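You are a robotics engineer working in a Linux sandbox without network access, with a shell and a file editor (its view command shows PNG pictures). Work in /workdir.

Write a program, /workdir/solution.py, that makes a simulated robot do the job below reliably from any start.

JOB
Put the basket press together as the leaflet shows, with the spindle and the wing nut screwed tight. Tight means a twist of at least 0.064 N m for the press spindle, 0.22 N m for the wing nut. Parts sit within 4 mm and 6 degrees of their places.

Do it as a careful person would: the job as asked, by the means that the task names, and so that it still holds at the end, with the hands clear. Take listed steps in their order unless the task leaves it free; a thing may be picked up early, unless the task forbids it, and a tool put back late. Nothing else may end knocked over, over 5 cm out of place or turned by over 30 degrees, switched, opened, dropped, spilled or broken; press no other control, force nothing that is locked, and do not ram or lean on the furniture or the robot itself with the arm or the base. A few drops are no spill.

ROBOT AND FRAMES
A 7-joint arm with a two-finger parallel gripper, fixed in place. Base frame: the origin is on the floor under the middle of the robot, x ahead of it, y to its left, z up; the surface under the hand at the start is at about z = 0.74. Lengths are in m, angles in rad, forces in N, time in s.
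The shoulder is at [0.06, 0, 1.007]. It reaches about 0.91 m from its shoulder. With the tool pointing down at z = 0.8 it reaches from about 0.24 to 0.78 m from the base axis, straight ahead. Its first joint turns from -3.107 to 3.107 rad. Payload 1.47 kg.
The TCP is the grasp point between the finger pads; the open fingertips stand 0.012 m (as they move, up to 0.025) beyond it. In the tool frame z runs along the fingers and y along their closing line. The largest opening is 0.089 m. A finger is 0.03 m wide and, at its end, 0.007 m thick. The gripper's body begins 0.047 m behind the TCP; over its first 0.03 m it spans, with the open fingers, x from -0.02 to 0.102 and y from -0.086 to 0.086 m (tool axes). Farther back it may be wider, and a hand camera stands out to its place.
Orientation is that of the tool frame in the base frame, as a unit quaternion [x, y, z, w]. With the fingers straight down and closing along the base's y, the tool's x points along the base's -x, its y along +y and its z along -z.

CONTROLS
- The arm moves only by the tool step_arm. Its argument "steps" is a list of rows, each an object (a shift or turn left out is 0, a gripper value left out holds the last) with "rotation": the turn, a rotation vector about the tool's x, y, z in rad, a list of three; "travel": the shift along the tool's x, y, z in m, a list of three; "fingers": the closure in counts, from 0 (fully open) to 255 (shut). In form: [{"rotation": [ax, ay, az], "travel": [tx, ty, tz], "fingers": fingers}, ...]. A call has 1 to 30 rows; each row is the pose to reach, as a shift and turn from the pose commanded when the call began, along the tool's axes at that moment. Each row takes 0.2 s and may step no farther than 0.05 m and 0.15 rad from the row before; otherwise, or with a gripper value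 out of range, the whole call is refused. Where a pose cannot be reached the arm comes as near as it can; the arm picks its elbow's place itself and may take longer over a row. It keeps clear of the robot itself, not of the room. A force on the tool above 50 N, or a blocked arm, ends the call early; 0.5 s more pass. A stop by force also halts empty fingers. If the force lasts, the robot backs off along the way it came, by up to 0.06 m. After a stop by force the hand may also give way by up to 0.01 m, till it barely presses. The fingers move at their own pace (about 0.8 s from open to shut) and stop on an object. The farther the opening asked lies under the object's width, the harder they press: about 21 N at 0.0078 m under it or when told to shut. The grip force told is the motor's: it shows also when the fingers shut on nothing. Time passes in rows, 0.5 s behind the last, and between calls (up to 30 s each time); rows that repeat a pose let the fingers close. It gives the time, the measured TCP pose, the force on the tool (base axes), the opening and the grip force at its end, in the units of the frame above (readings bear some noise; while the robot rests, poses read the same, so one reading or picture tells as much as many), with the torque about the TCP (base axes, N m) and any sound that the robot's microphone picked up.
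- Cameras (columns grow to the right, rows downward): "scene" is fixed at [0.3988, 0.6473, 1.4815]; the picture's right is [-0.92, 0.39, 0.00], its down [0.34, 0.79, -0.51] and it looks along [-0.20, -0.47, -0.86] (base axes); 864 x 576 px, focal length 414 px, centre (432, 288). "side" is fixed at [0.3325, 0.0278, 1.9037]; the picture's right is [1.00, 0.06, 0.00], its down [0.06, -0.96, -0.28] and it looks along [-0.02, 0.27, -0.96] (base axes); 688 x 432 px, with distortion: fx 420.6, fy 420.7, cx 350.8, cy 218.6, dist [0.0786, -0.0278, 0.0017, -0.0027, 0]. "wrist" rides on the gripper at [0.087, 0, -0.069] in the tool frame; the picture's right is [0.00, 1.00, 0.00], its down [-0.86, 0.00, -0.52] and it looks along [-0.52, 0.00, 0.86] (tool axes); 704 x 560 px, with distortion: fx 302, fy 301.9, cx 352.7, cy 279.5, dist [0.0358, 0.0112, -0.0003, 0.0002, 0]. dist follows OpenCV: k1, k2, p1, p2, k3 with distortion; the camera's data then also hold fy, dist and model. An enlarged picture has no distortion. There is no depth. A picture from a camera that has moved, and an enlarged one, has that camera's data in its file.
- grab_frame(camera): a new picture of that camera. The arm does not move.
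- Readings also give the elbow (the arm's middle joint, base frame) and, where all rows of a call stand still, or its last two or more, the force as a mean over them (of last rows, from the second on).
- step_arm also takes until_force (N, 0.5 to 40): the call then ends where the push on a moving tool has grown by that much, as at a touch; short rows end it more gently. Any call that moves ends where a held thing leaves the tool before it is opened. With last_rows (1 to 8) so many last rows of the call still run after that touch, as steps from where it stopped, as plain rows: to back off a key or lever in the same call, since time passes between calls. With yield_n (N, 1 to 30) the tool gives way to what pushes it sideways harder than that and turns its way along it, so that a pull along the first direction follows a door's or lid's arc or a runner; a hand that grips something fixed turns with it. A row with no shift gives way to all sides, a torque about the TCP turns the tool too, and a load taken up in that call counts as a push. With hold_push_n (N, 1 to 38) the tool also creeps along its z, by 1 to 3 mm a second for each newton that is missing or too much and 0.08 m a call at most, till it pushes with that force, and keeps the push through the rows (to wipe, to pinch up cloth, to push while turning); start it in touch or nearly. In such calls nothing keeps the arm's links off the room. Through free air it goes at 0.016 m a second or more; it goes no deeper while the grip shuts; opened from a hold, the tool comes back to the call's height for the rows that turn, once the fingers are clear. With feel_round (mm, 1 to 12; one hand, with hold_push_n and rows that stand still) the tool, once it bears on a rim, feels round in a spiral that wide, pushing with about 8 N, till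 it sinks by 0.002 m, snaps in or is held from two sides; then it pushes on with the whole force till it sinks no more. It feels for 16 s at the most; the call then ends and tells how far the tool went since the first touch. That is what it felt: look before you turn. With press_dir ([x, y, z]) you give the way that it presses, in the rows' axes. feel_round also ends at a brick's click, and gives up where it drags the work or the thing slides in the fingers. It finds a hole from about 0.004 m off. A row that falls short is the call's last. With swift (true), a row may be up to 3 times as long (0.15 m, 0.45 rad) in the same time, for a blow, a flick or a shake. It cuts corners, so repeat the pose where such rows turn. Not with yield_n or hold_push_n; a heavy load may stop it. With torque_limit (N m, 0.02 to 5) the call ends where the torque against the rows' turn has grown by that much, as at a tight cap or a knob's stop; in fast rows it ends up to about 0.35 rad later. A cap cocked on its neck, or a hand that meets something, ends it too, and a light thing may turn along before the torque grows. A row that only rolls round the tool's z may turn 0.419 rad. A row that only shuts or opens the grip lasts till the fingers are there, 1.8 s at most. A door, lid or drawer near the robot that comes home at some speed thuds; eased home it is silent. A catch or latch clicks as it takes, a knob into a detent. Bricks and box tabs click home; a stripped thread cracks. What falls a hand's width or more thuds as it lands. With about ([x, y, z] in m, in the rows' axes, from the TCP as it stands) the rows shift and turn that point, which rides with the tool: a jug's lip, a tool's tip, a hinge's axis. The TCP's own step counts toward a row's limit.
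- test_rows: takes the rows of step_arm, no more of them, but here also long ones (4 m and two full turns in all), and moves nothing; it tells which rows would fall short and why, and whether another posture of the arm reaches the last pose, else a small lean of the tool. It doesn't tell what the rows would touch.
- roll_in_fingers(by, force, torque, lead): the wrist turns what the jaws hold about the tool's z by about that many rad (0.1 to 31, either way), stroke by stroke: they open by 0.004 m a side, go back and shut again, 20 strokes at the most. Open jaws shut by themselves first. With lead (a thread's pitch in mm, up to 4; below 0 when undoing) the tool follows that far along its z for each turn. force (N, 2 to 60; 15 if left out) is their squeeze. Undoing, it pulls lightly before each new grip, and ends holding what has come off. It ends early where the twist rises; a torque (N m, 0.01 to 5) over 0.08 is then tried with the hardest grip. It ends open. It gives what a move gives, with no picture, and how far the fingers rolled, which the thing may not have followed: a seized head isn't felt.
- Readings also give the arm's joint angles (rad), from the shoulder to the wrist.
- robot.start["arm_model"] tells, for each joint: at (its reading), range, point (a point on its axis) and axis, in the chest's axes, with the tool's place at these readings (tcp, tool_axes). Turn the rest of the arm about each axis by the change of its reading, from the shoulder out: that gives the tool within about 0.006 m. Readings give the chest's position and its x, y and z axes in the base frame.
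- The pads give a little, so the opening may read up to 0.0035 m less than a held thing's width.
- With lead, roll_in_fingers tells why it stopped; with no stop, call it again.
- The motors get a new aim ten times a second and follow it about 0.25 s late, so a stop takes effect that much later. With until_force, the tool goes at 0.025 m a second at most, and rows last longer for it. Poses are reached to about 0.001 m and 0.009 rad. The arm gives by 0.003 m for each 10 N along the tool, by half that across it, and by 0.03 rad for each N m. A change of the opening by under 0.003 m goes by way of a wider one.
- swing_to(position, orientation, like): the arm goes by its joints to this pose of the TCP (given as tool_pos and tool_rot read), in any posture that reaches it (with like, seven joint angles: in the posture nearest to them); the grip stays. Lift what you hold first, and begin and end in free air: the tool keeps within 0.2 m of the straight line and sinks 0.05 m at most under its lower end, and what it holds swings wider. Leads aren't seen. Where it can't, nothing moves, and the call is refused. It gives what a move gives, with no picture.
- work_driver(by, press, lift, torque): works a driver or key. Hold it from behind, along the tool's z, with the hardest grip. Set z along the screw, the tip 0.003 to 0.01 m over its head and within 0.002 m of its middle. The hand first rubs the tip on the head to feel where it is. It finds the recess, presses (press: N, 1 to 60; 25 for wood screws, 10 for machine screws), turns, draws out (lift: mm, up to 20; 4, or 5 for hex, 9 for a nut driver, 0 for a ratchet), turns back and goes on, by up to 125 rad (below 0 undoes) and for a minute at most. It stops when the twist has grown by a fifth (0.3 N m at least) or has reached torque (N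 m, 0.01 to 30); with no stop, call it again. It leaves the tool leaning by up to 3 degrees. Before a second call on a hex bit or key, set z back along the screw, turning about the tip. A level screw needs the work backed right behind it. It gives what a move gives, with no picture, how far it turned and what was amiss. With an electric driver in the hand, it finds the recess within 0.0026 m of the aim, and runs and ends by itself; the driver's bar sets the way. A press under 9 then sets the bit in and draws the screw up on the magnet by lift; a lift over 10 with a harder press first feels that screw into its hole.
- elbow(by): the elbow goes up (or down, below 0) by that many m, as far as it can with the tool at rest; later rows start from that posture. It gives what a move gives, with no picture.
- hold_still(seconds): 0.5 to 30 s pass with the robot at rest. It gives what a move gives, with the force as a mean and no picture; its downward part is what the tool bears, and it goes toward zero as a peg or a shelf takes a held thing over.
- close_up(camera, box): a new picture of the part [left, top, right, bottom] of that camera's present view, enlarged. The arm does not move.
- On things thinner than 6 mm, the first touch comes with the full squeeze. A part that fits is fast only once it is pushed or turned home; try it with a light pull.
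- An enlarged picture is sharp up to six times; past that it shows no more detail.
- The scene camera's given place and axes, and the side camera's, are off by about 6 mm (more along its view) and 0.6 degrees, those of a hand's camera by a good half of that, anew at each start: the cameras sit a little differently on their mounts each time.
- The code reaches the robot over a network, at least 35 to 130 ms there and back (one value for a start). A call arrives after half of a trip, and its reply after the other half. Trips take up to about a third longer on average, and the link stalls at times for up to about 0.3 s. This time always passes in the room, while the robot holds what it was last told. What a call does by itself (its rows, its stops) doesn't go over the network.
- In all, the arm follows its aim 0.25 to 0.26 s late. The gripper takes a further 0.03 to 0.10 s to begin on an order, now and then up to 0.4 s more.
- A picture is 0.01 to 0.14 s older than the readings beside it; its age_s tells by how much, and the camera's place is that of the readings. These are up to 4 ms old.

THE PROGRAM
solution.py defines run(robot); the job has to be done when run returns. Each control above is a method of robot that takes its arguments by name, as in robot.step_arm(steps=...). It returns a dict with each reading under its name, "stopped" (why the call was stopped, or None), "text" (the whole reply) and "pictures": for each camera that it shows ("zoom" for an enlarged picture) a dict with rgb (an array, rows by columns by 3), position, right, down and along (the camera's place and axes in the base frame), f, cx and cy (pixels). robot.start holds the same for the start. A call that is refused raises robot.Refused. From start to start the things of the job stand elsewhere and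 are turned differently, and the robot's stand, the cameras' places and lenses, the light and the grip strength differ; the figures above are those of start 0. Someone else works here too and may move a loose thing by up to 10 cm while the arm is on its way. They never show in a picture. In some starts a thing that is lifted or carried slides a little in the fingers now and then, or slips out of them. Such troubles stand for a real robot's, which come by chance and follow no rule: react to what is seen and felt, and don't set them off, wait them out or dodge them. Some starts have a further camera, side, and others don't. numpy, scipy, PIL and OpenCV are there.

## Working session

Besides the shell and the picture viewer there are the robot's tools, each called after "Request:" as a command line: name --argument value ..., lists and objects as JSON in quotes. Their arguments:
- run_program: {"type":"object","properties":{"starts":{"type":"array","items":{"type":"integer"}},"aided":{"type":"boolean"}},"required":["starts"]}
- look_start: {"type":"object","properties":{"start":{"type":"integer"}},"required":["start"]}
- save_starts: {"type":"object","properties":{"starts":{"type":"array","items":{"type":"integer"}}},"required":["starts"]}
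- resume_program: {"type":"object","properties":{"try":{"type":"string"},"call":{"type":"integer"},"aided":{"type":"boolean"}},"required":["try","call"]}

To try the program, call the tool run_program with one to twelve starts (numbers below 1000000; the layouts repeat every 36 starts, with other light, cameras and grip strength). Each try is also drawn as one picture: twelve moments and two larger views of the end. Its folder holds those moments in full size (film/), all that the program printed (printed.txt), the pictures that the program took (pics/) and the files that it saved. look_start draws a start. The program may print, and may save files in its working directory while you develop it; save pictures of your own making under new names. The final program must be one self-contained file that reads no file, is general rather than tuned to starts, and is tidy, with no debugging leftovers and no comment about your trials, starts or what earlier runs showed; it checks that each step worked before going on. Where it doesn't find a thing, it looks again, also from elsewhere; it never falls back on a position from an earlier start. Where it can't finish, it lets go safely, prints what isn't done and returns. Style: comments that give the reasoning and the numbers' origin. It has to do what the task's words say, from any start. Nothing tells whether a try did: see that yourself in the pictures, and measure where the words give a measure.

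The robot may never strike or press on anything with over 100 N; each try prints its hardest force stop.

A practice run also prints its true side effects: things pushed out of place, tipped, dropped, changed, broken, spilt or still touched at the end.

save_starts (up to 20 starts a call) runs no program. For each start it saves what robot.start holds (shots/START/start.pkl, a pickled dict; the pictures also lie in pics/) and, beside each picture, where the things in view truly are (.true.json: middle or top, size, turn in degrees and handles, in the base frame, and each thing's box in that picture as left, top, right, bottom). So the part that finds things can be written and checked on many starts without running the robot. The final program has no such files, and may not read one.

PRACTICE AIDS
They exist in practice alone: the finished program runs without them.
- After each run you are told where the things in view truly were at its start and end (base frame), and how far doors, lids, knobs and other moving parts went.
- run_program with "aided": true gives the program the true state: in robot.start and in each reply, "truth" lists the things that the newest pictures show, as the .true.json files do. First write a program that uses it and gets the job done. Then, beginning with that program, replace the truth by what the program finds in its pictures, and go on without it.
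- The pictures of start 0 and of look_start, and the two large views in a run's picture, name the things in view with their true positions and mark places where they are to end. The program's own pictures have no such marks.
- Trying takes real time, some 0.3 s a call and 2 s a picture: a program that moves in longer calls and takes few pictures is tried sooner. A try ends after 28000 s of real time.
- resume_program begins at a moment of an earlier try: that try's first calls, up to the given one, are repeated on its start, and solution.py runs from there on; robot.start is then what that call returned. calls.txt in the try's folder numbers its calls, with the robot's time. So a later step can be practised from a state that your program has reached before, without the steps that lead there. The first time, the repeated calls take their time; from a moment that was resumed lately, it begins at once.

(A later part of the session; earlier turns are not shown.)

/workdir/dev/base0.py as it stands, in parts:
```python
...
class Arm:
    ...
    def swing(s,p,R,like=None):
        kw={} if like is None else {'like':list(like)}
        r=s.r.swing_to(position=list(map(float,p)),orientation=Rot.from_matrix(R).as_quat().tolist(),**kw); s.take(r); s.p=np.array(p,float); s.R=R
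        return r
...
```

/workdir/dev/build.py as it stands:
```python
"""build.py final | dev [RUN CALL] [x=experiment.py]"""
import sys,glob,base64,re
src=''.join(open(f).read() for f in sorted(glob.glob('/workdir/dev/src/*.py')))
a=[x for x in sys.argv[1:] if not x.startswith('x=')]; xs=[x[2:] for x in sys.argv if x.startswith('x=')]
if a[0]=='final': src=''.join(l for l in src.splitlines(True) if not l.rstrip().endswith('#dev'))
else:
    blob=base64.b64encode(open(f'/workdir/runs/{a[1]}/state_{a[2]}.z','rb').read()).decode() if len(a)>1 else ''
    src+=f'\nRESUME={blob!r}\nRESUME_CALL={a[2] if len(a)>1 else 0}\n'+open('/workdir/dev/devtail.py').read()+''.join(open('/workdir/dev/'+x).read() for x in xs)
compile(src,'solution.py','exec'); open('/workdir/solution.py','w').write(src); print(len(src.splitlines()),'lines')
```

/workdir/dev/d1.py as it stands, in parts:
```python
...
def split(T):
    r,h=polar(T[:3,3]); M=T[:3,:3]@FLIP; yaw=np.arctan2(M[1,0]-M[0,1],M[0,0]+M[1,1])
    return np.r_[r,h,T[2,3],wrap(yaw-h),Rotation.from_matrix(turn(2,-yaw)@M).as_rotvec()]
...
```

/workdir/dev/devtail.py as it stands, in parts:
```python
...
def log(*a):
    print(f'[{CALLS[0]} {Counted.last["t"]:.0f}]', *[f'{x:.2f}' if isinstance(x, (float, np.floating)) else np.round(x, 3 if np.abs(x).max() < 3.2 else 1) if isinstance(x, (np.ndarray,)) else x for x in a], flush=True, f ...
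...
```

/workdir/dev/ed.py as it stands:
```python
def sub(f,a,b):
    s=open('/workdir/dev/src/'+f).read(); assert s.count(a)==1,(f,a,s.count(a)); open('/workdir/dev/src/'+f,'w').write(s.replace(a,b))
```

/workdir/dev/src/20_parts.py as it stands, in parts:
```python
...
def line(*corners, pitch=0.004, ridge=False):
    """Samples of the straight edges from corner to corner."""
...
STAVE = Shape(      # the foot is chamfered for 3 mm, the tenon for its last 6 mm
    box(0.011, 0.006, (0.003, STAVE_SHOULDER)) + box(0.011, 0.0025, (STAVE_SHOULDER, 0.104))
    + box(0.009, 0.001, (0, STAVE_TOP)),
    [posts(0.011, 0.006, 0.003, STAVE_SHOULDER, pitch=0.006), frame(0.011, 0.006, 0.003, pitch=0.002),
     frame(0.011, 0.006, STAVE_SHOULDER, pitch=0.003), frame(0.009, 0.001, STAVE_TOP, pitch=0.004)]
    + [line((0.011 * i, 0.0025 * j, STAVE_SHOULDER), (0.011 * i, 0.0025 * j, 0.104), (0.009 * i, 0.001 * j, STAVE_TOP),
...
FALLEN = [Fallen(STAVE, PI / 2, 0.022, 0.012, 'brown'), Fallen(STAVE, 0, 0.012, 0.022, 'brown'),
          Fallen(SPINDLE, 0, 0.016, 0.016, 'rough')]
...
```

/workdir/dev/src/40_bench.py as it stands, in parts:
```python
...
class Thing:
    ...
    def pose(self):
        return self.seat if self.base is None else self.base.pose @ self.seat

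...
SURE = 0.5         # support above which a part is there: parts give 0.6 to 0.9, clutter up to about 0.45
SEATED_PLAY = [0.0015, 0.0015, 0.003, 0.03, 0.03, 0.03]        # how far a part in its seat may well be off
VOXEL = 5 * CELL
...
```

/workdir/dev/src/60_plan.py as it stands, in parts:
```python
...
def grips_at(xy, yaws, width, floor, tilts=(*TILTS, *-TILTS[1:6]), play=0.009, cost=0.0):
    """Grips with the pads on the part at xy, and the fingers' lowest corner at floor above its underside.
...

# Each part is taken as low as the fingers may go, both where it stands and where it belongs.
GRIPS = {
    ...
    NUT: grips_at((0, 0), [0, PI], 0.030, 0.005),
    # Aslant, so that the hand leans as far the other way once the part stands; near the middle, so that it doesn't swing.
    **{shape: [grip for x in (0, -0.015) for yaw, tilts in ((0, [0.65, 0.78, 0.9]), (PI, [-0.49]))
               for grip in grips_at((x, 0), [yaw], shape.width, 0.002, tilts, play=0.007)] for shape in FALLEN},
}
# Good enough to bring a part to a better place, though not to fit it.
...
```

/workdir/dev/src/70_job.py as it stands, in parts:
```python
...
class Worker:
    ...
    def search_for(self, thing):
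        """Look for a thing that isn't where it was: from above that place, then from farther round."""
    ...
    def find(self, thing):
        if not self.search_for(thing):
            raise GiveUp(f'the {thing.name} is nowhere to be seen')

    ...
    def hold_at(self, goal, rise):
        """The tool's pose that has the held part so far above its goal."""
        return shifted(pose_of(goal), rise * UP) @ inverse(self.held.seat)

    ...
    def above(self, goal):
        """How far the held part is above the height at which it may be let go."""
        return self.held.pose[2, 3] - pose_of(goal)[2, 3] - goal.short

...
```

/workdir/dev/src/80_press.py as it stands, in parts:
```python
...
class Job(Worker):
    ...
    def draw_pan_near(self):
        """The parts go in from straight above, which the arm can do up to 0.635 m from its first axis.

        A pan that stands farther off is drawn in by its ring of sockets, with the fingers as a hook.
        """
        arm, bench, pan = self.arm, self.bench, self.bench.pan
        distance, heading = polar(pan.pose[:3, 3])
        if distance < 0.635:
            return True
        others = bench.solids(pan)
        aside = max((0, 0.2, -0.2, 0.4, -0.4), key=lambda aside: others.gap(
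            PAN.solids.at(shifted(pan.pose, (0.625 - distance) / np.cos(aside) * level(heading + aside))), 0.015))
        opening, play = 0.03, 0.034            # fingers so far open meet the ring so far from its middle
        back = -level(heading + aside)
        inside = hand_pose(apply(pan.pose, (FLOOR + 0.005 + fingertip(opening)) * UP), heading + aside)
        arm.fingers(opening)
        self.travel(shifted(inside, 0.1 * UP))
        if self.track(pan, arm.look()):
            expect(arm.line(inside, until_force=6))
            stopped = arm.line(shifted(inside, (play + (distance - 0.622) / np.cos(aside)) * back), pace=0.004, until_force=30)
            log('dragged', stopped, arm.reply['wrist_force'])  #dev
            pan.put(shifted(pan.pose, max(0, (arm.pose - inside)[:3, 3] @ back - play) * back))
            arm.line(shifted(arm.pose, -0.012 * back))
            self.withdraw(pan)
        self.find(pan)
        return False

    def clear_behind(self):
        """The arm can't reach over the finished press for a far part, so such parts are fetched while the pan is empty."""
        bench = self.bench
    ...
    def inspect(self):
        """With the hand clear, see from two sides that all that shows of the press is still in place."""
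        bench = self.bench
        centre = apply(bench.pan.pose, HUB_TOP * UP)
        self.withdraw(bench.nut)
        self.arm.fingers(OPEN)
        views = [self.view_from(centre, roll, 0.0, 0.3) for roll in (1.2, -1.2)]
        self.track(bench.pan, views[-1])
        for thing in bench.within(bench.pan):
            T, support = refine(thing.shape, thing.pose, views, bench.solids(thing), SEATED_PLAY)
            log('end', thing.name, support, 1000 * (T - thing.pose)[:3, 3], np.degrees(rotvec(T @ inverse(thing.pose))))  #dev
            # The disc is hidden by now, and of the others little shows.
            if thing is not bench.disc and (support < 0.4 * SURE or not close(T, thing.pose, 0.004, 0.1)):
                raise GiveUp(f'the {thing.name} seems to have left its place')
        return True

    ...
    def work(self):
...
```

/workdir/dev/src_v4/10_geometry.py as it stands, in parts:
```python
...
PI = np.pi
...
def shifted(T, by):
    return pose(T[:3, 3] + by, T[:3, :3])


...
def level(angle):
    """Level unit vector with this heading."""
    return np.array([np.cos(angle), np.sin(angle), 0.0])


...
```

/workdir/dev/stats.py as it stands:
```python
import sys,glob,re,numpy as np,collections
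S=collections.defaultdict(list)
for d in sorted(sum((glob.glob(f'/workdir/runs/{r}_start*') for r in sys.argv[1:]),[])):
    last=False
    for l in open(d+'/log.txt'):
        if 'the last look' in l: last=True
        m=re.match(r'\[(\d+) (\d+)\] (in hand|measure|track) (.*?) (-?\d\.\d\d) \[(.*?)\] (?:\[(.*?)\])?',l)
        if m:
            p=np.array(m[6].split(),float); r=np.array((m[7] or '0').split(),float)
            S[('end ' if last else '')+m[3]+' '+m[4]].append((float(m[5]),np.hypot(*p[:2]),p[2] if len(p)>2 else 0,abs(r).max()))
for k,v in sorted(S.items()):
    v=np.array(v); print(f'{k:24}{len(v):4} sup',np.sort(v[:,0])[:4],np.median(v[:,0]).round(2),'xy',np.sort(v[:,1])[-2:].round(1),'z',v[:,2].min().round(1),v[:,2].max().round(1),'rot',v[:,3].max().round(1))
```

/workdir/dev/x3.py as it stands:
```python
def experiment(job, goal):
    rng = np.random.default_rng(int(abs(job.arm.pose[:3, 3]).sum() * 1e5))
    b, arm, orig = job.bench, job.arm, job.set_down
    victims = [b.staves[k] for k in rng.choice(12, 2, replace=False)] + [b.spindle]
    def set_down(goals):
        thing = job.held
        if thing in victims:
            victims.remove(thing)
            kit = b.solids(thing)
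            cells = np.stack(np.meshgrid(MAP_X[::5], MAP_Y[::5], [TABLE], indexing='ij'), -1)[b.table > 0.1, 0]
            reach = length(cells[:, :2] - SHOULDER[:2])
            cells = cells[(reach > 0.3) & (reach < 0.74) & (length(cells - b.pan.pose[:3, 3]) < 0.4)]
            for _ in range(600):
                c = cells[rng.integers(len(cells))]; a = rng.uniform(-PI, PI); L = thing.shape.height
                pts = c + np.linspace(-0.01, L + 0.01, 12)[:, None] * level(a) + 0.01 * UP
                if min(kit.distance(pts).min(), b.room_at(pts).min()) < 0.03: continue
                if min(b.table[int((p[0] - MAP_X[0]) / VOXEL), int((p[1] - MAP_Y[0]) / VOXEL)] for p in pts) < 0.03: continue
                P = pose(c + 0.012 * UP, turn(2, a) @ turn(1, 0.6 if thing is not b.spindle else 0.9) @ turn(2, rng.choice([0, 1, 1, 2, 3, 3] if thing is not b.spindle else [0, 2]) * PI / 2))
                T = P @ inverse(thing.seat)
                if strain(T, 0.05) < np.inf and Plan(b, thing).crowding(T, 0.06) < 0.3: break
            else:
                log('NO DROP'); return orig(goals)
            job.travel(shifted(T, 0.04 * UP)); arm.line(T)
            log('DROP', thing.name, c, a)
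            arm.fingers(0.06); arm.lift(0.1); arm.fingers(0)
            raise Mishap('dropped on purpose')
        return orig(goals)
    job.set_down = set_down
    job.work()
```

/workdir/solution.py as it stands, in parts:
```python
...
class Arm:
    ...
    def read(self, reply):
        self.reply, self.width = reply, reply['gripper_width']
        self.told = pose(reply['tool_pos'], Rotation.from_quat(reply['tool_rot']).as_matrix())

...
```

```bash
cd /workdir && python3 dev/stats.py 020 021 023; grep -h -B6 -A8 "doesn't sit" runs/021_*/log.txt | cut -c1-200; grep -h -B3 -A3 "nut doesn't sit" runs/018_*/log.txt | cut -c1-200 | head -50
```

```text
end track pan             23 sup [0.64 0.65 0.65 0.65] 0.67 xy [1.  1.3] z 0.0 0.0 rot 0.0
in hand block             49 sup [0.63 0.63 0.63 0.64] 0.7 xy [0.8 2.4] z -1.7 16.2 rot 1.9
in hand drain disc        28 sup [0.78 0.78 0.78 0.79] 0.84 xy [1.1 1.2] z -2.0 0.9 rot 0.5
in hand follower          27 sup [0.7  0.71 0.73 0.73] 0.75 xy [0.9 0.9] z -1.6 0.8 rot 0.3
in hand hoop              27 sup [0.82 0.84 0.85 0.85] 0.89 xy [0.8 0.8] z -1.5 2.7 rot 2.8
in hand spindle           53 sup [0.12 0.38 0.38 0.39] 0.64 xy [83.1 83.3] z -4.8 40.6 rot 13.4
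in hand stave            350 sup [0.23 0.45 0.63 0.63] 0.84 xy [1.1 1.8] z -3.4 35.4 rot 20.5
in hand washer            23 sup [0.71 0.76 0.76 0.76] 0.8 xy [1.4 2.6] z -1.1 2.2 rot 1.1
in hand wing nut          25 sup [0.68 0.69 0.72 0.72] 0.78 xy [0.9 0.9] z -0.7 3.1 rot 4.7
measure block             48 sup [0.65 0.67 0.67 0.67] 0.76 xy [1.2 1.3] z -0.5 1.4 rot 0.6
measure drain disc        28 sup [0.85 0.86 0.86 0.86] 0.89 xy [1.7 2.2] z -1.1 0.2 rot 0.4
measure follower          27 sup [0.81 0.82 0.82 0.83] 0.86 xy [1.8 2.1] z -0.4 1.1 rot 0.1
measure hoop              28 sup [0.69 0.86 0.87 0.87] 0.92 xy [1.6 1.6] z -2.6 1.2 rot 4.5
measure spindle           81 sup [0.08 0.21 0.47 0.68] 0.79 xy [0.5 0.5] z -1.2 2.0 rot 0.6
measure stave            346 sup [0.6  0.61 0.62 0.62] 0.71 xy [1.6 1.6] z -1.2 1.9 rot 1.9
measure washer            24 sup [0.85 0.9  0.9  0.9 ] 0.92 xy [1.  1.4] z -4.1 0.9 rot 0.8
measure wing nut         368 sup [0.76 0.78 0.78 0.79] 0.86 xy [0.7 0.7] z -0.8 1.6 rot 35.0
track block               54 sup [0.01 0.89 0.89 0.89] 0.91 xy [1.7 2. ] z 0.0 0.0 rot 0.0
track drain disc          34 sup [-0.05  0.03  0.04  0.84] 0.86 xy [8.5 9.6] z 0.0 0.0 rot 0.0
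track follower            34 sup [-0.05 -0.04 -0.01  0.76] 0.83 xy [1.4 1.5] z 0.0 0.0 rot 0.0
track hoop                27 sup [0.63 0.64 0.65 0.66] 0.72 xy [6.7 6.9] z 0.0 0.0 rot 0.0
track pan               1527 sup [0.49 0.5  0.5  0.51] 0.67 xy [2.8 3. ] z 0.0 0.0 rot 0.0
track rack               360 sup [0.58 0.59 0.59 0.59] 0.68 xy [2.  2.2] z 0.0 0.0 rot 0.0
track spindle              8 sup [0.47 0.47 0.52 0.55] 0.55 xy [6.1 7.5] z 0.0 0.0 rot 0.0
track stand               54 sup [0.38 0.38 0.39 0.39] 0.73 xy [3.5 3.7] z 0.0 0.0 rot 0.0
track stave               15 sup [0.64 0.65 0.68 0.7 ] 0.76 xy [3.8 3.9] z 0.0 0.0 rot 0.0
track washer              27 sup [0.   0.93 0.95 0.95] 0.95 xy [1.5 7.1] z 0.0 0.0 rot 0.0
track wing nut            23 sup [0.84 0.84 0.85 0.85] 0.87 xy [1.5 1.6] z 0.0 0.0 rot 0.0
[245 430] == step stave 12 q [-1.4 -0.   0.9  2.1  0.   1.1  1.1]
[245 430] take stave [0.375 0.165 0.746] pick [ 0.356  0.483  0.84   1.064  0.     0.    -0.   ] place [ 0.46  -0.443  0.879  1.435  0.     0.    -0.   ] pan
[248 438] track rack 0.84 [0.223 0.108] 0.00
[253 446] gripped 11.80 [-0.136 -0.651  0.055] [-0.1, -0.4, 0.1] 27.60
[254 447] way 0.87 0.90 0.90 0.90 0.92 1.00 1.02
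[256 452] in hand stave 0.23 [ 0.2 -0.3 -3.4] [  0.2 -20.5   0.1] 0.00
[256 452] MISHAP stave 12 the stave doesn't sit in the fingers as it was taken 0.00 [ 0.476 -0.199  1.024] [0.0, 0.1, 0.6]
[256 452] == mishap q [-0.9 -0.1  0.4  1.9  0.   1.3 -1.5]
[259 453] !! step_arm ['stopped in row 1: the held thing left the tool; the commanded pose is now the measured one']
[439 810] gripped 29.40 [-0.162 -0.493  1.256] [-0.8, -1.8, 1.6] 28.10
[440 811] way 1.03
[442 816] in hand wing nut 0.42 [-1.379  0.001  1.409] [-0.125  2.133  0.295] 29.40
[442 816] MISHAP the wing nut the wing nut doesn't sit in the fingers as it was taken 29.40 [0.558 0.38  1.034] [-0.8, -0.4, -2.0]
[442 816] == mishap q [ 0.5  0.2  0.2  1.8  0.   0.7 -0.1]
[445 818] == step the wing nut q [ 0.5  0.1  0.2  1.8  0.   0.7 -0.1]
[445 818] way 1.07
[447 819] in hand wing nut 0.48 [-2.019  0.05   1.89 ] [-0.01   2.449 -0.143] 29.40
[447 819] MISHAP the wing nut the wing nut doesn't sit in the fingers as it was taken 29.40 [0.561 0.376 1.036] [-0.1, -0.6, -1.1]
[447 819] == mishap q [ 0.5  0.2  0.2  1.8  0.   0.7 -0.1]
[450 820] == step the wing nut q [ 0.5  0.1  0.2  1.8  0.   0.7 -0.1]
[450 820] way 1.07
[452 821] in hand wing nut 0.42 [-1.951 -0.251  2.226] [ 0.037  1.362 -0.279] 29.40
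[452 821] MISHAP the wing nut the wing nut doesn't sit in the fingers as it was taken 29.40 [0.56  0.377 1.035] [0.4, -0.2, -2.4]
[452 821] == mishap q [ 0.5  0.2  0.2  1.8  0.   0.7 -0.1]
[455 823] == step the wing nut q [ 0.5  0.2  0.2  1.8  0.   0.7 -0.1]
[455 823] way 1.06
--
[472 845] gripped 30.00 [-0.405  0.188 -0.141] [0.6, -0.2, -1.1] 27.20
[473 846] way 1.03
[475 851] in hand wing nut 0.46 [-0.494  0.083 -0.827] [-0.1  3.8  0.1] 30.00
[475 851] MISHAP the wing nut the wing nut doesn't sit in the fingers as it was taken 30.00 [0.567 0.382 1.032] [0.8, -0.3, -2.0]
[475 851] == mishap q [ 0.5  0.6  0.2  1.  -0.1  1.5 -0. ]
[478 853] == step the wing nut q [ 0.6  0.7  0.2  0.8 -0.1  1.6 -0. ]
[478 853] way 1.06
[480 854] in hand wing nut 0.42 [ 0.054  0.239 -0.34 ] [-0.02   0.15   0.244] 30.00
[480 854] MISHAP the wing nut the wing nut doesn't sit in the fingers as it was taken 30.00 [0.564 0.381 1.032] [0.3, 0.1, -1.7]
[480 854] == mishap q [ 0.5  0.6  0.2  1.  -0.1  1.5 -0. ]
[483 856] == step the wing nut q [ 0.5  0.6  0.2  0.9 -0.1  1.6 -0. ]
[483 856] way 1.06
[485 857] in hand wing nut 0.41 [ 0.051  0.138 -0.185] [-0.093 -0.732 -0.079] 30.00
[485 857] MISHAP the wing nut the wing nut doesn't sit in the fingers as it was taken 30.00 [0.566 0.383 1.03 ] [0.4, 0.1, -2.5]
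[485 857] == mishap q [ 0.5  0.6  0.2  1.  -0.1  1.5 -0. ]
[488 859] == step the wing nut q [ 0.5  0.7  0.2  0.8 -0.1  1.6 -0. ]
[488 859] way 1.06
```

```bash
cd /workdir/dev && cp -r src src_v5 && python3 - <<'E'
from ed import sub
sub('60_plan.py','''    # Aslant, so that the hand leans as far the other way once the part stands; near the middle, so that it doesn't swing.
    **{shape: [grip for x in (0, -0.015) for yaw, tilts in ((0, [0.65, 0.78, 0.9]), (PI, [-0.49]))
               for grip in grips_at((x, 0), [yaw], shape.width, 0.002, tilts, play=0.007)] for shape in FALLEN},
}''','''    **{shape: raising_grips(shape) for shape in FALLEN},
}''')
sub('60_plan.py','''# Each part is taken as low''','''def raising_grips(shape):
    """For a fallen part: aslant, so that the hand leans the other way once it stands; mid-way, lest it swing."""
    ways = [(0, [0.65, 0.78, 0.9])]
    if shape.standing is STAVE:        # from this side, the long spindle would point at the camera and hide its foot
        ways.append((PI, [-0.49]))
    return [grip for x in (0, -0.015) for yaw, tilts in ways
            for grip in grips_at((x, 0), [yaw], shape.width, 0.002, tilts, play=0.007)]


# Each part is taken as low''')
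sub('70_job.py','''            return False
        # It was felt to go home; so unless it shows elsewhere, it is there and hard to see.
        return not self.search_for(thing)
''','''        elif support < HINT:
            self.find(thing)
        else:      # It was felt to go home; so unless it shows elsewhere, it is there and hard to see.
            return not self.search_for(thing)
        return False
''')
sub('40_bench.py','''SEATED_PLAY =''','''HINT = 0.2         # and below which nothing of it shows: bare table gives 0.05 at most
SEATED_PLAY =''')
sub('80_press.py','support < 0.4 * SURE','support < HINT')
E
cat x2.py; cat > x4.py <<'E'

def experiment(job, goal):
    b, arm, orig = job.bench, job.arm, job.lower
    state = {'n': 0}
    def lower(goal, feel):
        if job.held is b.hoop and state['n'] == 0:
            state['n'] = 1
            T = job.hold_at(goal, goal.depth + 0.004)
            off = 0.0045 * level(float(arm.pose[0, 3] * 1e4))
            arm.line(shifted(T, off)); arm.line(shifted(job.hold_at(goal, 0.006), off), pace=0.004, until_force=2)
            log('HOOP LEFT', 1000 * job.above(goal))
            return
        return orig(goal, feel)
    job.lower = lower
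    steps = job.steps
    job.steps = lambda: steps()[:18]
    job.work()
E
grep -h "step the hoop" ../runs/021_start{44,57,62}/log.txt
```

```text
def experiment(job, goal):
    job.persist('stave', job.fit_stave)
    print(open('log.txt').read())
[275 470] == step the hoop q [-0.1 -0.1  0.2  2.2  0.   1.  -1.5]
[261 462] == step the hoop q [ 0.2 -0.2  0.2  2.3  0.1  1.  -1.4]
[282 487] == step the hoop q [ 0.1 -0.2  0.1  2.3  0.   1.   1.4]
```

```bash
cd /workdir/dev && python3 - <<'E'
a=open('x3.py').read().replace("    job.work()\n","").replace("rng.choice(12, 2, replace=False)","rng.choice(12, 1, replace=False)")
b=open('x4.py').read().split('\n',2)[2].replace('orig','orig2').replace("    steps = job.steps\n    job.steps = lambda: steps()[:18]\n","")
open('x5.py','w').write(a+b)
E
python3 build.py dev x=x5.py; tail -22 ../solution.py
```

```text
1986 lines
                if strain(T, 0.05) < np.inf and Plan(b, thing).crowding(T, 0.06) < 0.3: break
            else:
                log('NO DROP'); return orig(goals)
            job.travel(shifted(T, 0.04 * UP)); arm.line(T)
            log('DROP', thing.name, c, a)
            arm.fingers(0.06); arm.lift(0.1); arm.fingers(0)
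            raise Mishap('dropped on purpose')
        return orig(goals)
    job.set_down = set_down
    b, arm, orig2 = job.bench, job.arm, job.lower
    state = {'n': 0}
    def lower(goal, feel):
        if job.held is b.hoop and state['n'] == 0:
            state['n'] = 1
            T = job.hold_at(goal, goal.depth + 0.004)
            off = 0.0045 * level(float(arm.pose[0, 3] * 1e4))
            arm.line(shifted(T, off)); arm.line(shifted(job.hold_at(goal, 0.006), off), pace=0.004, until_force=2)
            log('HOOP LEFT', 1000 * job.above(goal))
            return
        return orig2(goal, feel)
    job.lower = lower
    job.work()
```

Request:
run_program --starts '[12,26,3,8,19,31]'

```text
start 12: the program ran to its end; ended at 655 s after 390 calls; force stops 0; side effects: none; picture: runs/024_start12/film.png
truly, at the start (base frame, m): press pan middle [0.523, 0.264, 0.773], turned -45.0 degrees; oak stave middle [0.146, 0.454, 0.801], turned -60.0 degrees; oak stave middle [0.17, 0.415, 0.801], turned -60.0 degrees; oak stave middle [0.193, 0.375, 0.801], turned -60.0 degrees; oak stave middle [0.216, 0.335, 0.801], turned -60.0 degrees; oak stave middle [0.239, 0.296, 0.801], turned -60.0 degrees; oak stave middle [0.263, 0.256, 0.801], turned -60.0 degrees; oak stave middle [0.202, 0.487, 0.801], turned -60.0 degrees; oak stave middle [0.225, 0.447, 0.801], turned -60.0 degrees; oak stave middle [0.248, 0.407, 0.801], turned -60.0 degrees; oak stave middle [0.271, 0.368, 0.801], turned -60.0 degrees; oak stave middle [0.295, 0.328, 0.801], turned -60.0 degrees; oak stave middle [0.318, 0.288, 0.801], turned -60.0 degrees; press hoop middle [0.37, 0.548, 0.747], turned -32.0 degrees; drain disc middle [0.811, 0.032, 0.752], turned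 29.0 degrees; press follower middle [0.685, 0.134, 0.777], turned 145.0 degrees
truly, at the end (base frame, m): press pan middle [0.523, 0.264, 0.773], turned -45.0 degrees; oak stave middle [0.513, 0.21, 0.84], turned 165.0 degrees; oak stave middle [0.546, 0.209, 0.84], turned -165.0 degrees; oak stave middle [0.545, 0.328, 0.84], turned 165.0 degrees; oak stave middle [0.573, 0.314, 0.84], turned 135.0 degrees; oak stave middle [0.587, 0.285, 0.84], turned -75.0 degrees; oak stave middle [0.472, 0.255, 0.84], turned -75.0 degrees; oak stave middle [0.485, 0.225, 0.84], turned 135.0 degrees; oak stave middle [0.471, 0.285, 0.84], turned -105.0 degrees; oak stave middle [0.486, 0.311, 0.84], turned -135.0 degrees; oak stave middle [0.513, 0.327, 0.84], turned -165.0 degrees; oak stave middle [0.573, 0.226, 0.84], turned -135.0 degrees; oak stave middle [0.586, 0.255, 0.84], turned -105.0 degrees; press hoop middle [0.529, 0.281, 0.874], turned 139.0 degrees; drain disc middle [0.529, 0.27, 0.797], turned 59.0 degrees; press follower middle [0.45, 0.486, 0.777], turned 179.0 degrees
stave 1: dropped on purpose
Stopped: the pan is nowhere to be seen. Not done: the follower, the spindle, tightening the spindle, the lower block, the upper block, the washer, the wing nut, tightening the wing nut, the last look.

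start 26: the program ran to its end; ended at 711 s after 450 calls; force stops 0; side effects: none; picture: runs/024_start26/film.png
truly, at the start (base frame, m): press pan middle [0.511, 0.101, 0.773], turned -41.0 degrees; oak stave middle [0.172, 0.378, 0.801], turned -28.0 degrees; oak stave middle [0.212, 0.357, 0.801], turned -28.0 degrees; oak stave middle [0.253, 0.335, 0.801], turned -28.0 degrees; oak stave middle [0.293, 0.313, 0.801], turned -28.0 degrees; oak stave middle [0.334, 0.292, 0.801], turned -28.0 degrees; oak stave middle [0.374, 0.27, 0.801], turned -28.0 degrees; oak stave middle [0.202, 0.435, 0.801], turned -28.0 degrees; oak stave middle [0.242, 0.413, 0.801], turned -28.0 degrees; oak stave middle [0.283, 0.391, 0.801], turned -28.0 degrees; oak stave middle [0.323, 0.37, 0.801], turned -28.0 degrees; oak stave middle [0.364, 0.348, 0.801], turned -28.0 degrees; oak stave middle [0.405, 0.326, 0.801], turned -28.0 degrees; press hoop middle [0.549, 0.494, 0.747], turned -127.0 degrees; drain disc middle [0.821, -0.072, 0.752], turned 31.0 degrees; press follower middle [0.646, 0.297, 0.777], turned -131.0 degrees
truly, at the end (base frame, m): press pan middle [0.511, 0.101, 0.773], turned -41.0 degrees; oak stave middle [0.557, 0.154, 0.84], turned 139.0 degrees; oak stave middle [0.458, 0.088, 0.84], turned -71.0 degrees; oak stave middle [0.575, 0.127, 0.84], turned -71.0 degrees; oak stave middle [0.577, 0.095, 0.84], turned 79.0 degrees; oak stave middle [0.563, 0.066, 0.84], turned 49.0 degrees; oak stave middle [0.528, 0.168, 0.84], turned -11.0 degrees; oak stave middle [0.469, 0.148, 0.84], turned -131.0 degrees; oak stave middle [0.496, 0.165, 0.84], turned -161.0 degrees; oak stave middle [0.535, 0.049, 0.84], turned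 19.0 degrees; oak stave middle [0.504, 0.047, 0.84], turned -11.0 degrees; oak stave middle [0.476, 0.061, 0.84], turned -41.0 degrees; oak stave middle [0.456, 0.119, 0.84], turned 79.0 degrees; press hoop middle [0.518, 0.108, 0.887], turned 139.0 degrees; drain disc middle [0.516, 0.108, 0.797], turned 49.0 degrees; press follower middle [0.517, 0.107, 0.846], turned -127.0 degrees
stave 2: dropped on purpose
the spindle: dropped on purpose
the spindle: the spindle doesn't sit in the fingers as it was taken
the spindle: the spindle doesn't sit in the fingers as it was taken
the spindle: the spindle doesn't sit in the fingers as it was taken
the spindle: the spindle doesn't sit in the fingers as it was taken
the spindle: the spindle doesn't sit in the fingers as it was taken
the spindle: the spindle doesn't sit in the fingers as it was taken
the spindle: the spindle doesn't sit in the fingers as it was taken
the spindle: the spindle doesn't sit in the fingers as it was taken
the spindle: the spindle doesn't sit in the fingers as it was taken
the spindle: the spindle doesn't sit in the fingers as it was taken
the spindle: the spindle doesn't sit in the fingers as it was taken
the spindle: the spindle doesn't sit in the fingers as it was taken
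Stopped: too many mishaps with the spindle. Not done: the spindle, tightening the spindle, the lower block, the upper block, the washer, the wing nut, tightening the wing nut, the last look.

start 3: the program ran to its end; ended at 1494 s after 840 calls; force stops 0; side effects: none; picture: runs/024_start3/film.png
truly, at the start (base frame, m): press pan middle [0.607, 0.378, 0.773], turned 132.0 degrees; oak stave middle [0.162, 0.34, 0.801], turned -36.0 degrees; oak stave middle [0.199, 0.313, 0.801], turned -36.0 degrees; oak stave middle [0.236, 0.286, 0.801], turned -36.0 degrees; oak stave middle [0.274, 0.259, 0.801], turned -36.0 degrees; oak stave middle [0.311, 0.232, 0.801], turned -36.0 degrees; oak stave middle [0.348, 0.205, 0.801], turned -36.0 degrees; oak stave middle [0.2, 0.392, 0.801], turned -36.0 degrees; oak stave middle [0.237, 0.365, 0.801], turned -36.0 degrees; oak stave middle [0.274, 0.338, 0.801], turned -36.0 degrees; oak stave middle [0.311, 0.311, 0.801], turned -36.0 degrees; oak stave middle [0.349, 0.284, 0.801], turned -36.0 degrees; oak stave middle [0.386, 0.257, 0.801], turned -36.0 degrees; press hoop middle [0.358, 0.526, 0.747], turned -78.0 degrees; drain disc middle [0.891, 0.045, 0.752], turned 141.0 degrees; press follower middle [0.739, 0.175, 0.777], turned -53.0 degrees
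truly, at the end (base frame, m): press pan middle [0.585, 0.363, 0.773], turned 133.0 degrees; oak stave middle [0.621, 0.316, 0.84], turned -137.0 degrees; oak stave middle [0.637, 0.34, 0.84], turned -107.0 degrees; oak stave middle [0.638, 0.371, 0.84], turned -77.0 degrees; oak stave middle [0.623, 0.399, 0.84], turned -47.0 degrees; oak stave middle [0.597, 0.416, 0.84], turned -18.0 degrees; oak stave middle [0.565, 0.419, 0.84], turned 12.0 degrees; oak stave middle [0.519, 0.344, 0.84], turned -77.0 degrees; oak stave middle [0.56, 0.299, 0.84], turned 163.0 degrees; oak stave middle [0.592, 0.298, 0.84], turned -168.0 degrees; oak stave middle [0.538, 0.402, 0.84], turned 43.0 degrees; oak stave middle [0.523, 0.376, 0.84], turned 73.0 degrees; oak stave middle [0.533, 0.316, 0.84], turned 133.0 degrees; press hoop middle [0.589, 0.369, 0.875], turned 133.0 degrees; drain disc middle [0.579, 0.357, 0.797], turned 168.0 degrees; press follower middle [0.579, 0.358, 0.846], turned -18.0 degrees
stave 11: dropped on purpose
the follower: the follower and its place don't keep still
the follower: the follower doesn't go down
the spindle: dropped on purpose
the lower block: the block doesn't go down
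the upper block: stopped in row 19: the held thing left the tool
The press is put together.

start 8: the program ran to its end; ended at 596 s after 351 calls; force stops 0; side effects: none; picture: runs/024_start8/film.png
truly, at the start (base frame, m): press pan middle [0.555, 0.014, 0.773], turned -94.0 degrees; oak stave middle [0.436, 0.411, 0.801], turned -102.0 degrees; oak stave middle [0.426, 0.366, 0.801], turned -102.0 degrees; oak stave middle [0.416, 0.321, 0.801], turned -102.0 degrees; oak stave middle [0.406, 0.276, 0.801], turned -102.0 degrees; oak stave middle [0.397, 0.231, 0.801], turned -102.0 degrees; oak stave middle [0.387, 0.186, 0.801], turned -102.0 degrees; oak stave middle [0.498, 0.397, 0.801], turned -102.0 degrees; oak stave middle [0.489, 0.353, 0.801], turned -102.0 degrees; oak stave middle [0.479, 0.308, 0.801], turned -102.0 degrees; oak stave middle [0.469, 0.263, 0.801], turned -102.0 degrees; oak stave middle [0.459, 0.218, 0.801], turned -102.0 degrees; oak stave middle [0.449, 0.173, 0.801], turned -102.0 degrees; press hoop middle [0.658, 0.3, 0.747], turned 67.0 degrees; drain disc middle [0.663, -0.426, 0.752], turned 168.0 degrees; press follower middle [0.6, -0.178, 0.777], turned -110.0 degrees
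truly, at the end (base frame, m): press pan middle [0.555, 0.013, 0.773], turned -94.0 degrees; oak stave middle [0.513, 0.047, 0.84], turned -124.0 degrees; oak stave middle [0.559, -0.047, 0.84], turned 176.0 degrees; oak stave middle [0.59, -0.041, 0.84], turned -154.0 degrees; oak stave middle [0.613, -0.02, 0.84], turned -124.0 degrees; oak stave middle [0.622, 0.009, 0.84], turned -93.0 degrees; oak stave middle [0.503, 0.017, 0.84], turned 86.0 degrees; oak stave middle [0.51, -0.014, 0.84], turned 117.0 degrees; oak stave middle [0.531, -0.037, 0.84], turned 146.0 degrees; oak stave middle [0.537, 0.066, 0.84], turned -154.0 degrees; oak stave middle [0.567, 0.072, 0.84], turned 176.0 degrees; oak stave middle [0.598, 0.064, 0.84], turned 146.0 degrees; oak stave middle [0.619, 0.04, 0.84], turned 116.0 degrees; press hoop middle [0.558, 0.008, 0.874], turned 89.0 degrees; drain disc middle [0.562, 0.013, 0.797], turned -121.0 degrees; press follower middle [0.616, -0.191, 0.777], turned -114.0 degrees
stave 1: dropped on purpose
Stopped: the pan is nowhere to be seen. Not done: the follower, the spindle, tightening the spindle, the lower block, the upper block, the washer, the wing nut, tightening the wing nut, the last look.

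start 19: the program ran to its end; ended at 692 s after 401 calls; force stops 0; side effects: none; picture: runs/024_start19/film.png
truly, at the start (base frame, m): press pan middle [0.592, 0.211, 0.773], turned -88.0 degrees; oak stave middle [0.342, 0.525, 0.801], turned -90.0 degrees; oak stave middle [0.342, 0.479, 0.801], turned -90.0 degrees; oak stave middle [0.342, 0.433, 0.801], turned -90.0 degrees; oak stave middle [0.342, 0.387, 0.801], turned -90.0 degrees; oak stave middle [0.342, 0.341, 0.801], turned -90.0 degrees; oak stave middle [0.342, 0.295, 0.801], turned -90.0 degrees; oak stave middle [0.406, 0.525, 0.801], turned -90.0 degrees; oak stave middle [0.406, 0.479, 0.801], turned -90.0 degrees; oak stave middle [0.406, 0.433, 0.801], turned -90.0 degrees; oak stave middle [0.406, 0.387, 0.801], turned -90.0 degrees; oak stave middle [0.406, 0.341, 0.801], turned -90.0 degrees; oak stave middle [0.406, 0.295, 0.801], turned -90.0 degrees; press hoop middle [0.733, 0.442, 0.747], turned -6.0 degrees; drain disc middle [0.611, -0.126, 0.752], turned 174.0 degrees; press follower middle [0.637, 0.021, 0.777], turned -101.0 degrees
truly, at the end (base frame, m): press pan middle [0.592, 0.211, 0.773], turned -88.0 degrees; oak stave middle [0.572, 0.155, 0.84], turned 152.0 degrees; oak stave middle [0.603, 0.149, 0.84], turned -178.0 degrees; oak stave middle [0.548, 0.178, 0.84], turned -58.0 degrees; oak stave middle [0.655, 0.182, 0.84], turned -118.0 degrees; oak stave middle [0.662, 0.214, 0.84], turned -88.0 degrees; oak stave middle [0.653, 0.243, 0.84], turned 122.0 degrees; oak stave middle [0.539, 0.209, 0.84], turned -88.0 degrees; oak stave middle [0.545, 0.24, 0.84], turned -118.0 degrees; oak stave middle [0.568, 0.264, 0.84],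 turned -148.0 degrees; oak stave middle [0.634, 0.159, 0.84], turned -148.0 degrees; oak stave middle [0.598, 0.272, 0.84], turned -178.0 degrees; oak stave middle [0.629, 0.265, 0.84], turned 152.0 degrees; press hoop middle [0.605, 0.206, 0.891], turned 92.0 degrees; drain disc middle [0.599, 0.211, 0.797], turned -109.0 degrees; press follower middle [0.6, 0.21, 0.846], turned 7.0 degrees
stave 6: dropped on purpose
the spindle: dropped on purpose
Stopped: the spindle is nowhere to be seen. Not done: the spindle, tightening the spindle, the lower block, the upper block, the washer, the wing nut, tightening the wing nut, the last look.

start 31: the program ran to its end; ended at 782 s after 477 calls; force stops 0; side effects: none; picture: runs/024_start31/film.png
truly, at the start (base frame, m): press pan middle [0.63, 0.344, 0.773], turned 145.0 degrees; oak stave middle [0.186, 0.437, 0.801], turned -54.0 degrees; oak stave middle [0.212, 0.399, 0.801], turned -54.0 degrees; oak stave middle [0.239, 0.362, 0.801], turned -54.0 degrees; oak stave middle [0.266, 0.325, 0.801], turned -54.0 degrees; oak stave middle [0.293, 0.287, 0.801], turned -54.0 degrees; oak stave middle [0.32, 0.25, 0.801], turned -54.0 degrees; oak stave middle [0.238, 0.474, 0.801], turned -54.0 degrees; oak stave middle [0.264, 0.437, 0.801], turned -54.0 degrees; oak stave middle [0.291, 0.399, 0.801], turned -54.0 degrees; oak stave middle [0.318, 0.362, 0.801], turned -54.0 degrees; oak stave middle [0.345, 0.325, 0.801], turned -54.0 degrees; oak stave middle [0.372, 0.288, 0.801], turned -54.0 degrees; press hoop middle [0.478, 0.533, 0.747], turned -107.0 degrees; drain disc middle [0.93, 0.025, 0.752], turned 29.0 degrees; press follower middle [0.809, 0.195, 0.777], turned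 33.0 degrees
truly, at the end (base frame, m): press pan middle [0.609, 0.331, 0.773], turned 143.0 degrees; oak stave middle [0.554, 0.362, 0.84], turned -127.0 degrees; oak stave middle [0.651, 0.288, 0.84], turned -127.0 degrees; oak stave middle [0.611, 0.385, 0.84], turned 173.0 degrees; oak stave middle [0.667, 0.317, 0.84], turned -97.0 degrees; oak stave middle [0.639, 0.373, 0.84], turned 143.0 degrees; oak stave middle [0.663, 0.35, 0.84], turned -67.0 degrees; oak stave middle [0.566, 0.275, 0.84], turned 143.0 degrees; oak stave middle [0.542, 0.332, 0.84], turned -97.0 degrees; oak stave middle [0.596, 0.263, 0.84], turned 174.0 degrees; oak stave middle [0.628, 0.268, 0.84], turned -156.0 degrees; oak stave middle [0.58, 0.381, 0.84], turned -157.0 degrees; oak stave middle [0.547, 0.301, 0.84], turned 113.0 degrees; press hoop middle [0.598, 0.324, 0.887], turned 143.0 degrees; drain disc middle [0.604, 0.326, 0.797], turned 68.0 degrees; press follower middle [0.604, 0.324, 0.846], turned 40.0 degrees
stave 5: dropped on purpose
the follower: the follower doesn't go down
the spindle: stopped in row 15: the held thing left the tool
the spindle: the spindle has moved
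the spindle: the spindle has moved
the spindle: the spindle has moved
the spindle: the spindle has moved
the spindle: the spindle has moved
the spindle: the spindle has moved
the spindle: the spindle doesn't sit in the fingers as it was taken
the spindle: the spindle doesn't sit in the fingers as it was taken
the spindle: the spindle doesn't sit in the fingers as it was taken
the spindle: the spindle doesn't sit in the fingers as it was taken
the spindle: the spindle doesn't sit in the fingers as it was taken
the spindle: the spindle doesn't sit in the fingers as it was taken
the spindle: the spindle doesn't sit in the fingers as it was taken
Stopped: too many mishaps with the spindle. Not done: the spindle, tightening the spindle, the lower block, the upper block, the washer, the wing nut, tightening the wing nut, the last look.
```

```bash
cd /workdir; for s in 12 3 8 19 31 26; do echo "=== $s"; grep -A22 "HOOP LEFT" runs/024_start$s/log.txt | grep -v "way\|track pan" | cut -c1-170 | awk '/step the follower/{exit} {print}'; done
```

```text
=== 12
[336 570] HOOP LEFT 16.54
[339 572] measure hoop 0.44 [ 0.9 -0.4 -3.2] [-8.  -8.7 -2.5]
[339 572] NOT SEATED
[341 577] measure hoop 0.29 [ 0.65   0.533 -0.87 ] [ 1.111 -0.154 -1.848]
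[341 577] NOT SEATED
[343 581] measure hoop 0.27 [ 0.299  0.283 -1.973] [-0.089 -0.988 -0.573]
[343 581] NOT SEATED
=== 3
[327 571] HOOP LEFT 16.36
[330 573] measure hoop 0.75 [1.53  0.881 2.252] [4.3 4.5 0.7]
[330 573] NOT SEATED
[332 579] measure hoop 0.56 [-0.727  0.37  -0.093] [-0.858  0.027 -0.961]
=== 8
[302 522] HOOP LEFT 16.62
[305 524] measure hoop 0.29 [-0.77   0.315 -1.11 ] [-0.94   0.787  0.525]
[305 524] NOT SEATED
[307 526] measure hoop 0.20 [-0.774 -0.076 -1.472] [-0.907  0.93   0.856]
[307 526] NOT SEATED
[309 530] measure hoop 0.21 [-0.944  0.04  -2.386] [-0.857  0.568  1.324]
[309 530] NOT SEATED
=== 19
[305 518] HOOP LEFT 15.55
[308 520] measure hoop 0.85 [ 1.5 -2.9  6.4] [1.353 0.507 0.8  ]
[308 520] NOT SEATED
[310 522] measure hoop 0.70 [ 0.7 -1.3  6.4] [1.76  1.251 0.589]
[310 522] NOT SEATED
[312 526] measure hoop 0.51 [-0.1 -0.9  5.4] [-1.306  0.487  1.099]
[312 526] NOT SEATED
[312 526] == step the hoop q [-0.2  0.5  0.8  1.3 -0.4  1.4  1.2]
[315 533] pressed -5.04 [-0.2, 0.2, 1.8]
[318 536] measure hoop 0.65 [ 0.3 -0.2  5. ] [ 1.2  3.7 -0.1]
[318 536] NOT SEATED
[320 539] measure hoop 0.55 [0.957 0.252 0.444] [-0.416 -2.778  2.072]
=== 31
[317 571] HOOP LEFT 15.77
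[320 573] measure hoop 0.62 [ 0.195 -0.873 -0.491] [0.451 0.347 1.856]
=== 26
[312 539] HOOP LEFT 15.59
[315 541] measure hoop 0.87 [-0.046 -0.179 -2.946] [-0.014  0.467 -1.553]
```

```bash
cd /workdir && for s in 26 19 31 3; do echo "=== $s"; awk '/step the spindle/{f=1} f' runs/024_start$s/log.txt | grep -v "way\|track pan\|== " | cut -c1-190 | head -$([ $s = 31 ] && echo 48 || echo 17); done
```

```text
=== 26
[332 570] take spindle [ 0.742 -0.196  0.744] pick [ 0.708 -0.28   0.911 -0.117 -0.    -0.14  -0.   ] place [ 0.467  0.229  0.947  0.103  0.    -0.14  -0.   ] pan
[335 574] track stand 0.72 [0.194 0.37 ] -0.00
[340 583] gripped 16.00 [-0.725  0.428 -0.264] [0.7, 0.6, -0.3] 28.40
[343 593] DROP spindle [0.555 0.38  0.74 ] 2.94
[346 598] MISHAP the spindle dropped on purpose 0.00 [0.428 0.404 0.959] [-0.1, 0.4, 0.2]
[351 602] cand 0.20 0.73 0.39 [0.886 0.197] 0.00
[351 602] cand 0.20 0.63 0.38 [0.826 0.249] 0.00
[351 602] cand 0.02 0.58 0.60 [0.484 0.484] 2.88
[351 602] found spindle [0.484 0.484 0.74 ] 2.88 0.02
[351 602] take spindle [0.484 0.484 0.74 ] pick [ 0.643  0.852  0.767 -1.113  0.     0.    -0.   ] place [ 0.62   0.981  0.767  1.114  0.     0.    -0.   ] None
[354 610] track spindle 0.54 [-0.2 -3.5] -0.00
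[359 618] gripped 16.00 [-0.826  0.177 -0.358] [-1.0, -0.3, 2.0] 27.70
[362 623] in hand spindle 0.66 [-0.342  0.123  1.317] [-0.013 -2.006 -0.046] 16.00
[367 631] lowered True -0.77 [ 0.669 -0.367] [0.8, -0.7, -2.3]
[370 634] track spindle 0.37 [ 0.016 -1.966] -0.01
[370 634] measure spindle 0.62 [ 1.1 -0.7 20.4] [0.151 0.213 0.999]
[370 634] NOT SEATED
=== 19
[372 641] take spindle [ 0.395 -0.063  0.744] pick [ 0.341 -0.185  0.909 -0.024  0.     0.    -0.   ] place [ 0.578  0.37   0.945 -0.052  0.     0.    -0.   ] pan
[375 646] track stand 0.75 [0.129 0.039] -0.01
[380 654] gripped 16.00 [-1.047 -0.605  0.11 ] [0.2, 0.0, 0.1] 27.70
[383 663] DROP spindle [0.645 0.35  0.74 ] 2.50
[386 668] MISHAP the spindle dropped on purpose 0.10 [0.541 0.425 0.955] [0.4, -0.6, -0.3]
[391 672] cand 0.20 0.63 0.43 [0.725 0.059] 0.00
[391 672] cand 0.02 0.58 0.48 [0.551 0.42 ] 2.49
[393 674] cand 0.20 0.74 0.34 [0.661 0.207] 0.00
[393 674] cand 0.20 0.63 0.38 [0.725 0.06 ] 0.00
[393 674] cand 0.02 0.62 0.43 [0.549 0.424] 2.51
[395 678] cand 0.20 0.67 0.31 [0.649 0.242] 0.00
[395 678] cand 0.20 0.65 0.35 [ 0.725 -0.116] 0.00
[395 678] cand 0.02 0.55 0.47 [0.548 0.425] 2.50
[395 678] cand 0.02 0.34 0.32 [0.501 0.46 ] 2.51
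[397 683] cand 0.20 0.65 0.38 [ 0.728 -0.119] 0.00
[397 683] cand 0.20 0.57 0.31 [0.725 0.002] 0.00
[397 683] cand 0.02 0.52 0.50 [0.548 0.425] 2.50
=== 31
[356 622] take spindle [ 0.732 -0.119  0.744] pick [ 0.682 -0.176  0.909 -0.085  0.     0.     0.   ] place [ 0.634  0.538  0.945  0.124  0.     0.    -0.   ] pan
[359 627] track stand 0.74 [-0.333  0.439] 0.01
[364 636] gripped 16.00 [0.529 0.285 0.045] [0.0, -0.3, 0.3] 28.00
[366 642] !! step_arm ['stopped in row 15: the held thing left the tool; the commanded pose is now the measured one']
[366 642] MISHAP the spindle stopped in row 15: the held thing left the tool 4.30 [0.692 0.206 0.998] [-1.4, 1.8, 1.4]
[371 646] cand 0.02 0.75 0.54 [0.748 0.187] 1.41
[371 646] cand 0.02 0.47 0.33 [0.759 0.252] 1.40
[371 646] found spindle [0.748 0.187 0.74 ] 1.41 0.02
[371 646] take spindle [0.748 0.187 0.74 ] pick [ 0.709  0.252  0.77   1.156 -0.    -0.78  -0.   ] place [ 0.68  -0.208  0.852 -1.618 -0.     0.791  0.   ] stand
[374 652] track spindle 0.48 [-6. -1.] 0.00
[376 656] cand 0.02 0.79 0.46 [0.743 0.191] 1.48
[376 656] cand 0.02 0.37 0.38 [0.405 0.111] 2.36
[378 659] cand 0.02 0.71 0.47 [0.747 0.19 ] 1.42
[378 659] cand 0.02 0.41 0.31 [0.62 0.77] 1.53
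[380 662] cand 0.02 0.63 0.55 [0.747 0.189] 1.42
[380 662] cand 0.02 0.44 0.32 [0.756 0.247] 1.41
[380 662] cand 0.02 0.43 0.38 [0.62 0.77] 1.53
[380 662] found spindle [0.747 0.189 0.74 ] 1.42 0.02
[380 662] MISHAP the spindle the spindle has moved 29.50 [ 0.674 -0.022  1.138] [-1.3, -0.4, -0.3]
[383 666] take spindle [0.747 0.189 0.74 ] pick [ 0.709  0.256  0.77   1.166  0.    -0.78   0.   ] place [ 0.68  -0.208  0.852 -1.618 -0.     0.791  0.   ] stand
[386 671] track spindle 0.47 [-4.2  0.4] -0.01
[388 675] cand 0.02 0.78 0.51 [0.745 0.19 ] 1.47
[388 675] cand 0.02 0.40 0.37 [0.404 0.112] 2.36
[388 675] found spindle [0.745 0.19  0.74 ] 1.47 0.02
[388 675] MISHAP the spindle the spindle has moved 29.50 [0.698 0.176 1.14 ] [0.2, 0.4, -0.5]
[391 678] take spindle [0.745 0.19  0.74 ] pick [ 0.707  0.258  0.77   1.21  -0.    -0.78  -0.   ] place [ 0.68  -0.208  0.852 -1.618 -0.     0.791  0.   ] stand
[394 683] track spindle 0.47 [-2.204  0.872] -0.03
[396 687] cand 0.02 0.78 0.53 [0.748 0.189] 1.41
[396 687] cand 0.02 0.40 0.38 [0.405 0.11 ] 2.36
[396 687] found spindle [0.748 0.189 0.74 ] 1.41 0.02
[396 687] MISHAP the spindle the spindle has moved 29.50 [0.696 0.177 1.142] [0.2, 0.4, 0.3]
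[399 690] take spindle [0.748 0.189 0.74 ] pick [ 0.71   0.256  0.77   1.152 -0.    -0.78  -0.   ] place [ 0.68  -0.208  0.852 -1.618 -0.     0.791  0.   ] stand
[402 695] track spindle 0.48 [-4.7  2. ] 0.01
[404 699] cand 0.02 0.78 0.53 [0.744 0.19 ] 1.44
[404 699] cand 0.02 0.41 0.38 [0.404 0.111] 2.36
[404 699] found spindle [0.744 0.19  0.74 ] 1.44 0.02
[404 699] MISHAP the spindle the spindle has moved 29.50 [0.696 0.176 1.141] [0.5, -0.3, 0.5]
[407 702] take spindle [0.744 0.19  0.74 ] pick [ 0.706  0.258  0.77   1.182  0.    -0.78   0.   ] place [ 0.68  -0.208  0.852 -1.618 -0.     0.791  0.   ] stand
[410 707] track spindle 0.38 [-1.968  1.051] 0.00
[412 711] cand 0.02 0.77 0.57 [0.748 0.19 ] 1.42
[412 711] cand 0.02 0.48 0.30 [0.758 0.255] 1.42
[412 711] cand 0.02 0.37 0.37 [0.405 0.11 ] 2.36
[412 711] found spindle [0.748 0.19  0.74 ] 1.42 0.02
[412 711] MISHAP the spindle the spindle has moved 29.50 [0.696 0.177 1.14 ] [-0.5, 0.3, 0.4]
[415 714] take spindle [0.748 0.19  0.74 ] pick [ 0.71   0.256  0.77   1.16  -0.    -0.78  -0.   ] place [ 0.68  -0.208  0.852 -1.618 -0.     0.791  0.   ] stand
[418 718] track spindle 0.49 [-5.3 -0.5] -0.00
[420 722] cand 0.02 0.77 0.52 [0.748 0.19 ] 1.41
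[420 722] cand 0.02 0.39 0.37 [0.398 0.117] 2.35
=== 3
[490 869] take spindle [ 0.646 -0.082  0.744] pick [ 0.591 -0.14   0.909 -0.11   0.     0.    -0.   ] place [ 0.631  0.603  0.945 -0.122  0.     0.     0.   ] pan
[493 874] track stand 0.70 [-0.126  0.3  ] 0.01
[497 881] gripped 15.80 [ 0.102 -0.162 -0.497] [0.2, 0.5, -0.5] 27.90
[500 890] DROP spindle [0.345 0.62  0.74 ] -1.53
[503 895] MISHAP the spindle dropped on purpose 0.00 [0.351 0.492 0.954] [-0.7, -0.6, 0.0]
[508 899] cand 0.20 0.56 0.40 [0.624 0.427] 0.00
[508 899] cand 0.02 0.45 0.37 [0.702 0.64 ] -0.02
[510 902] cand 0.20 0.56 0.43 [0.624 0.427] 0.00
[510 902] cand 0.02 0.48 0.45 [0.254 0.518] 1.60
[510 902] cand 0.02 0.45 0.34 [0.7  0.64] 0.01
[512 906] cand 0.20 0.62 0.30 [0.783 0.303] 0.00
[512 906] cand 0.02 0.38 0.50 [0.251 0.515] 1.63
[512 906] found spindle [0.251 0.515 0.74 ] 1.63 0.02
[512 906] take spindle [0.251 0.515 0.74 ] pick [ 0.54   1.209  0.77   0.416  0.    -0.78   0.   ] place [ 0.6   -0.105  0.852  1.169  0.     0.791 -0.   ] stand
[515 911] track spindle 0.56 [0.5 3.4] 0.00
[520 918] gripped 15.70 [0.759 0.382 0.103] [-0.9, -0.4, 0.6] 28.00
[523 926] in hand spindle 0.56 [-0.252  0.678 -0.09 ] [-0.132 -0.736  0.002] 15.70
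```

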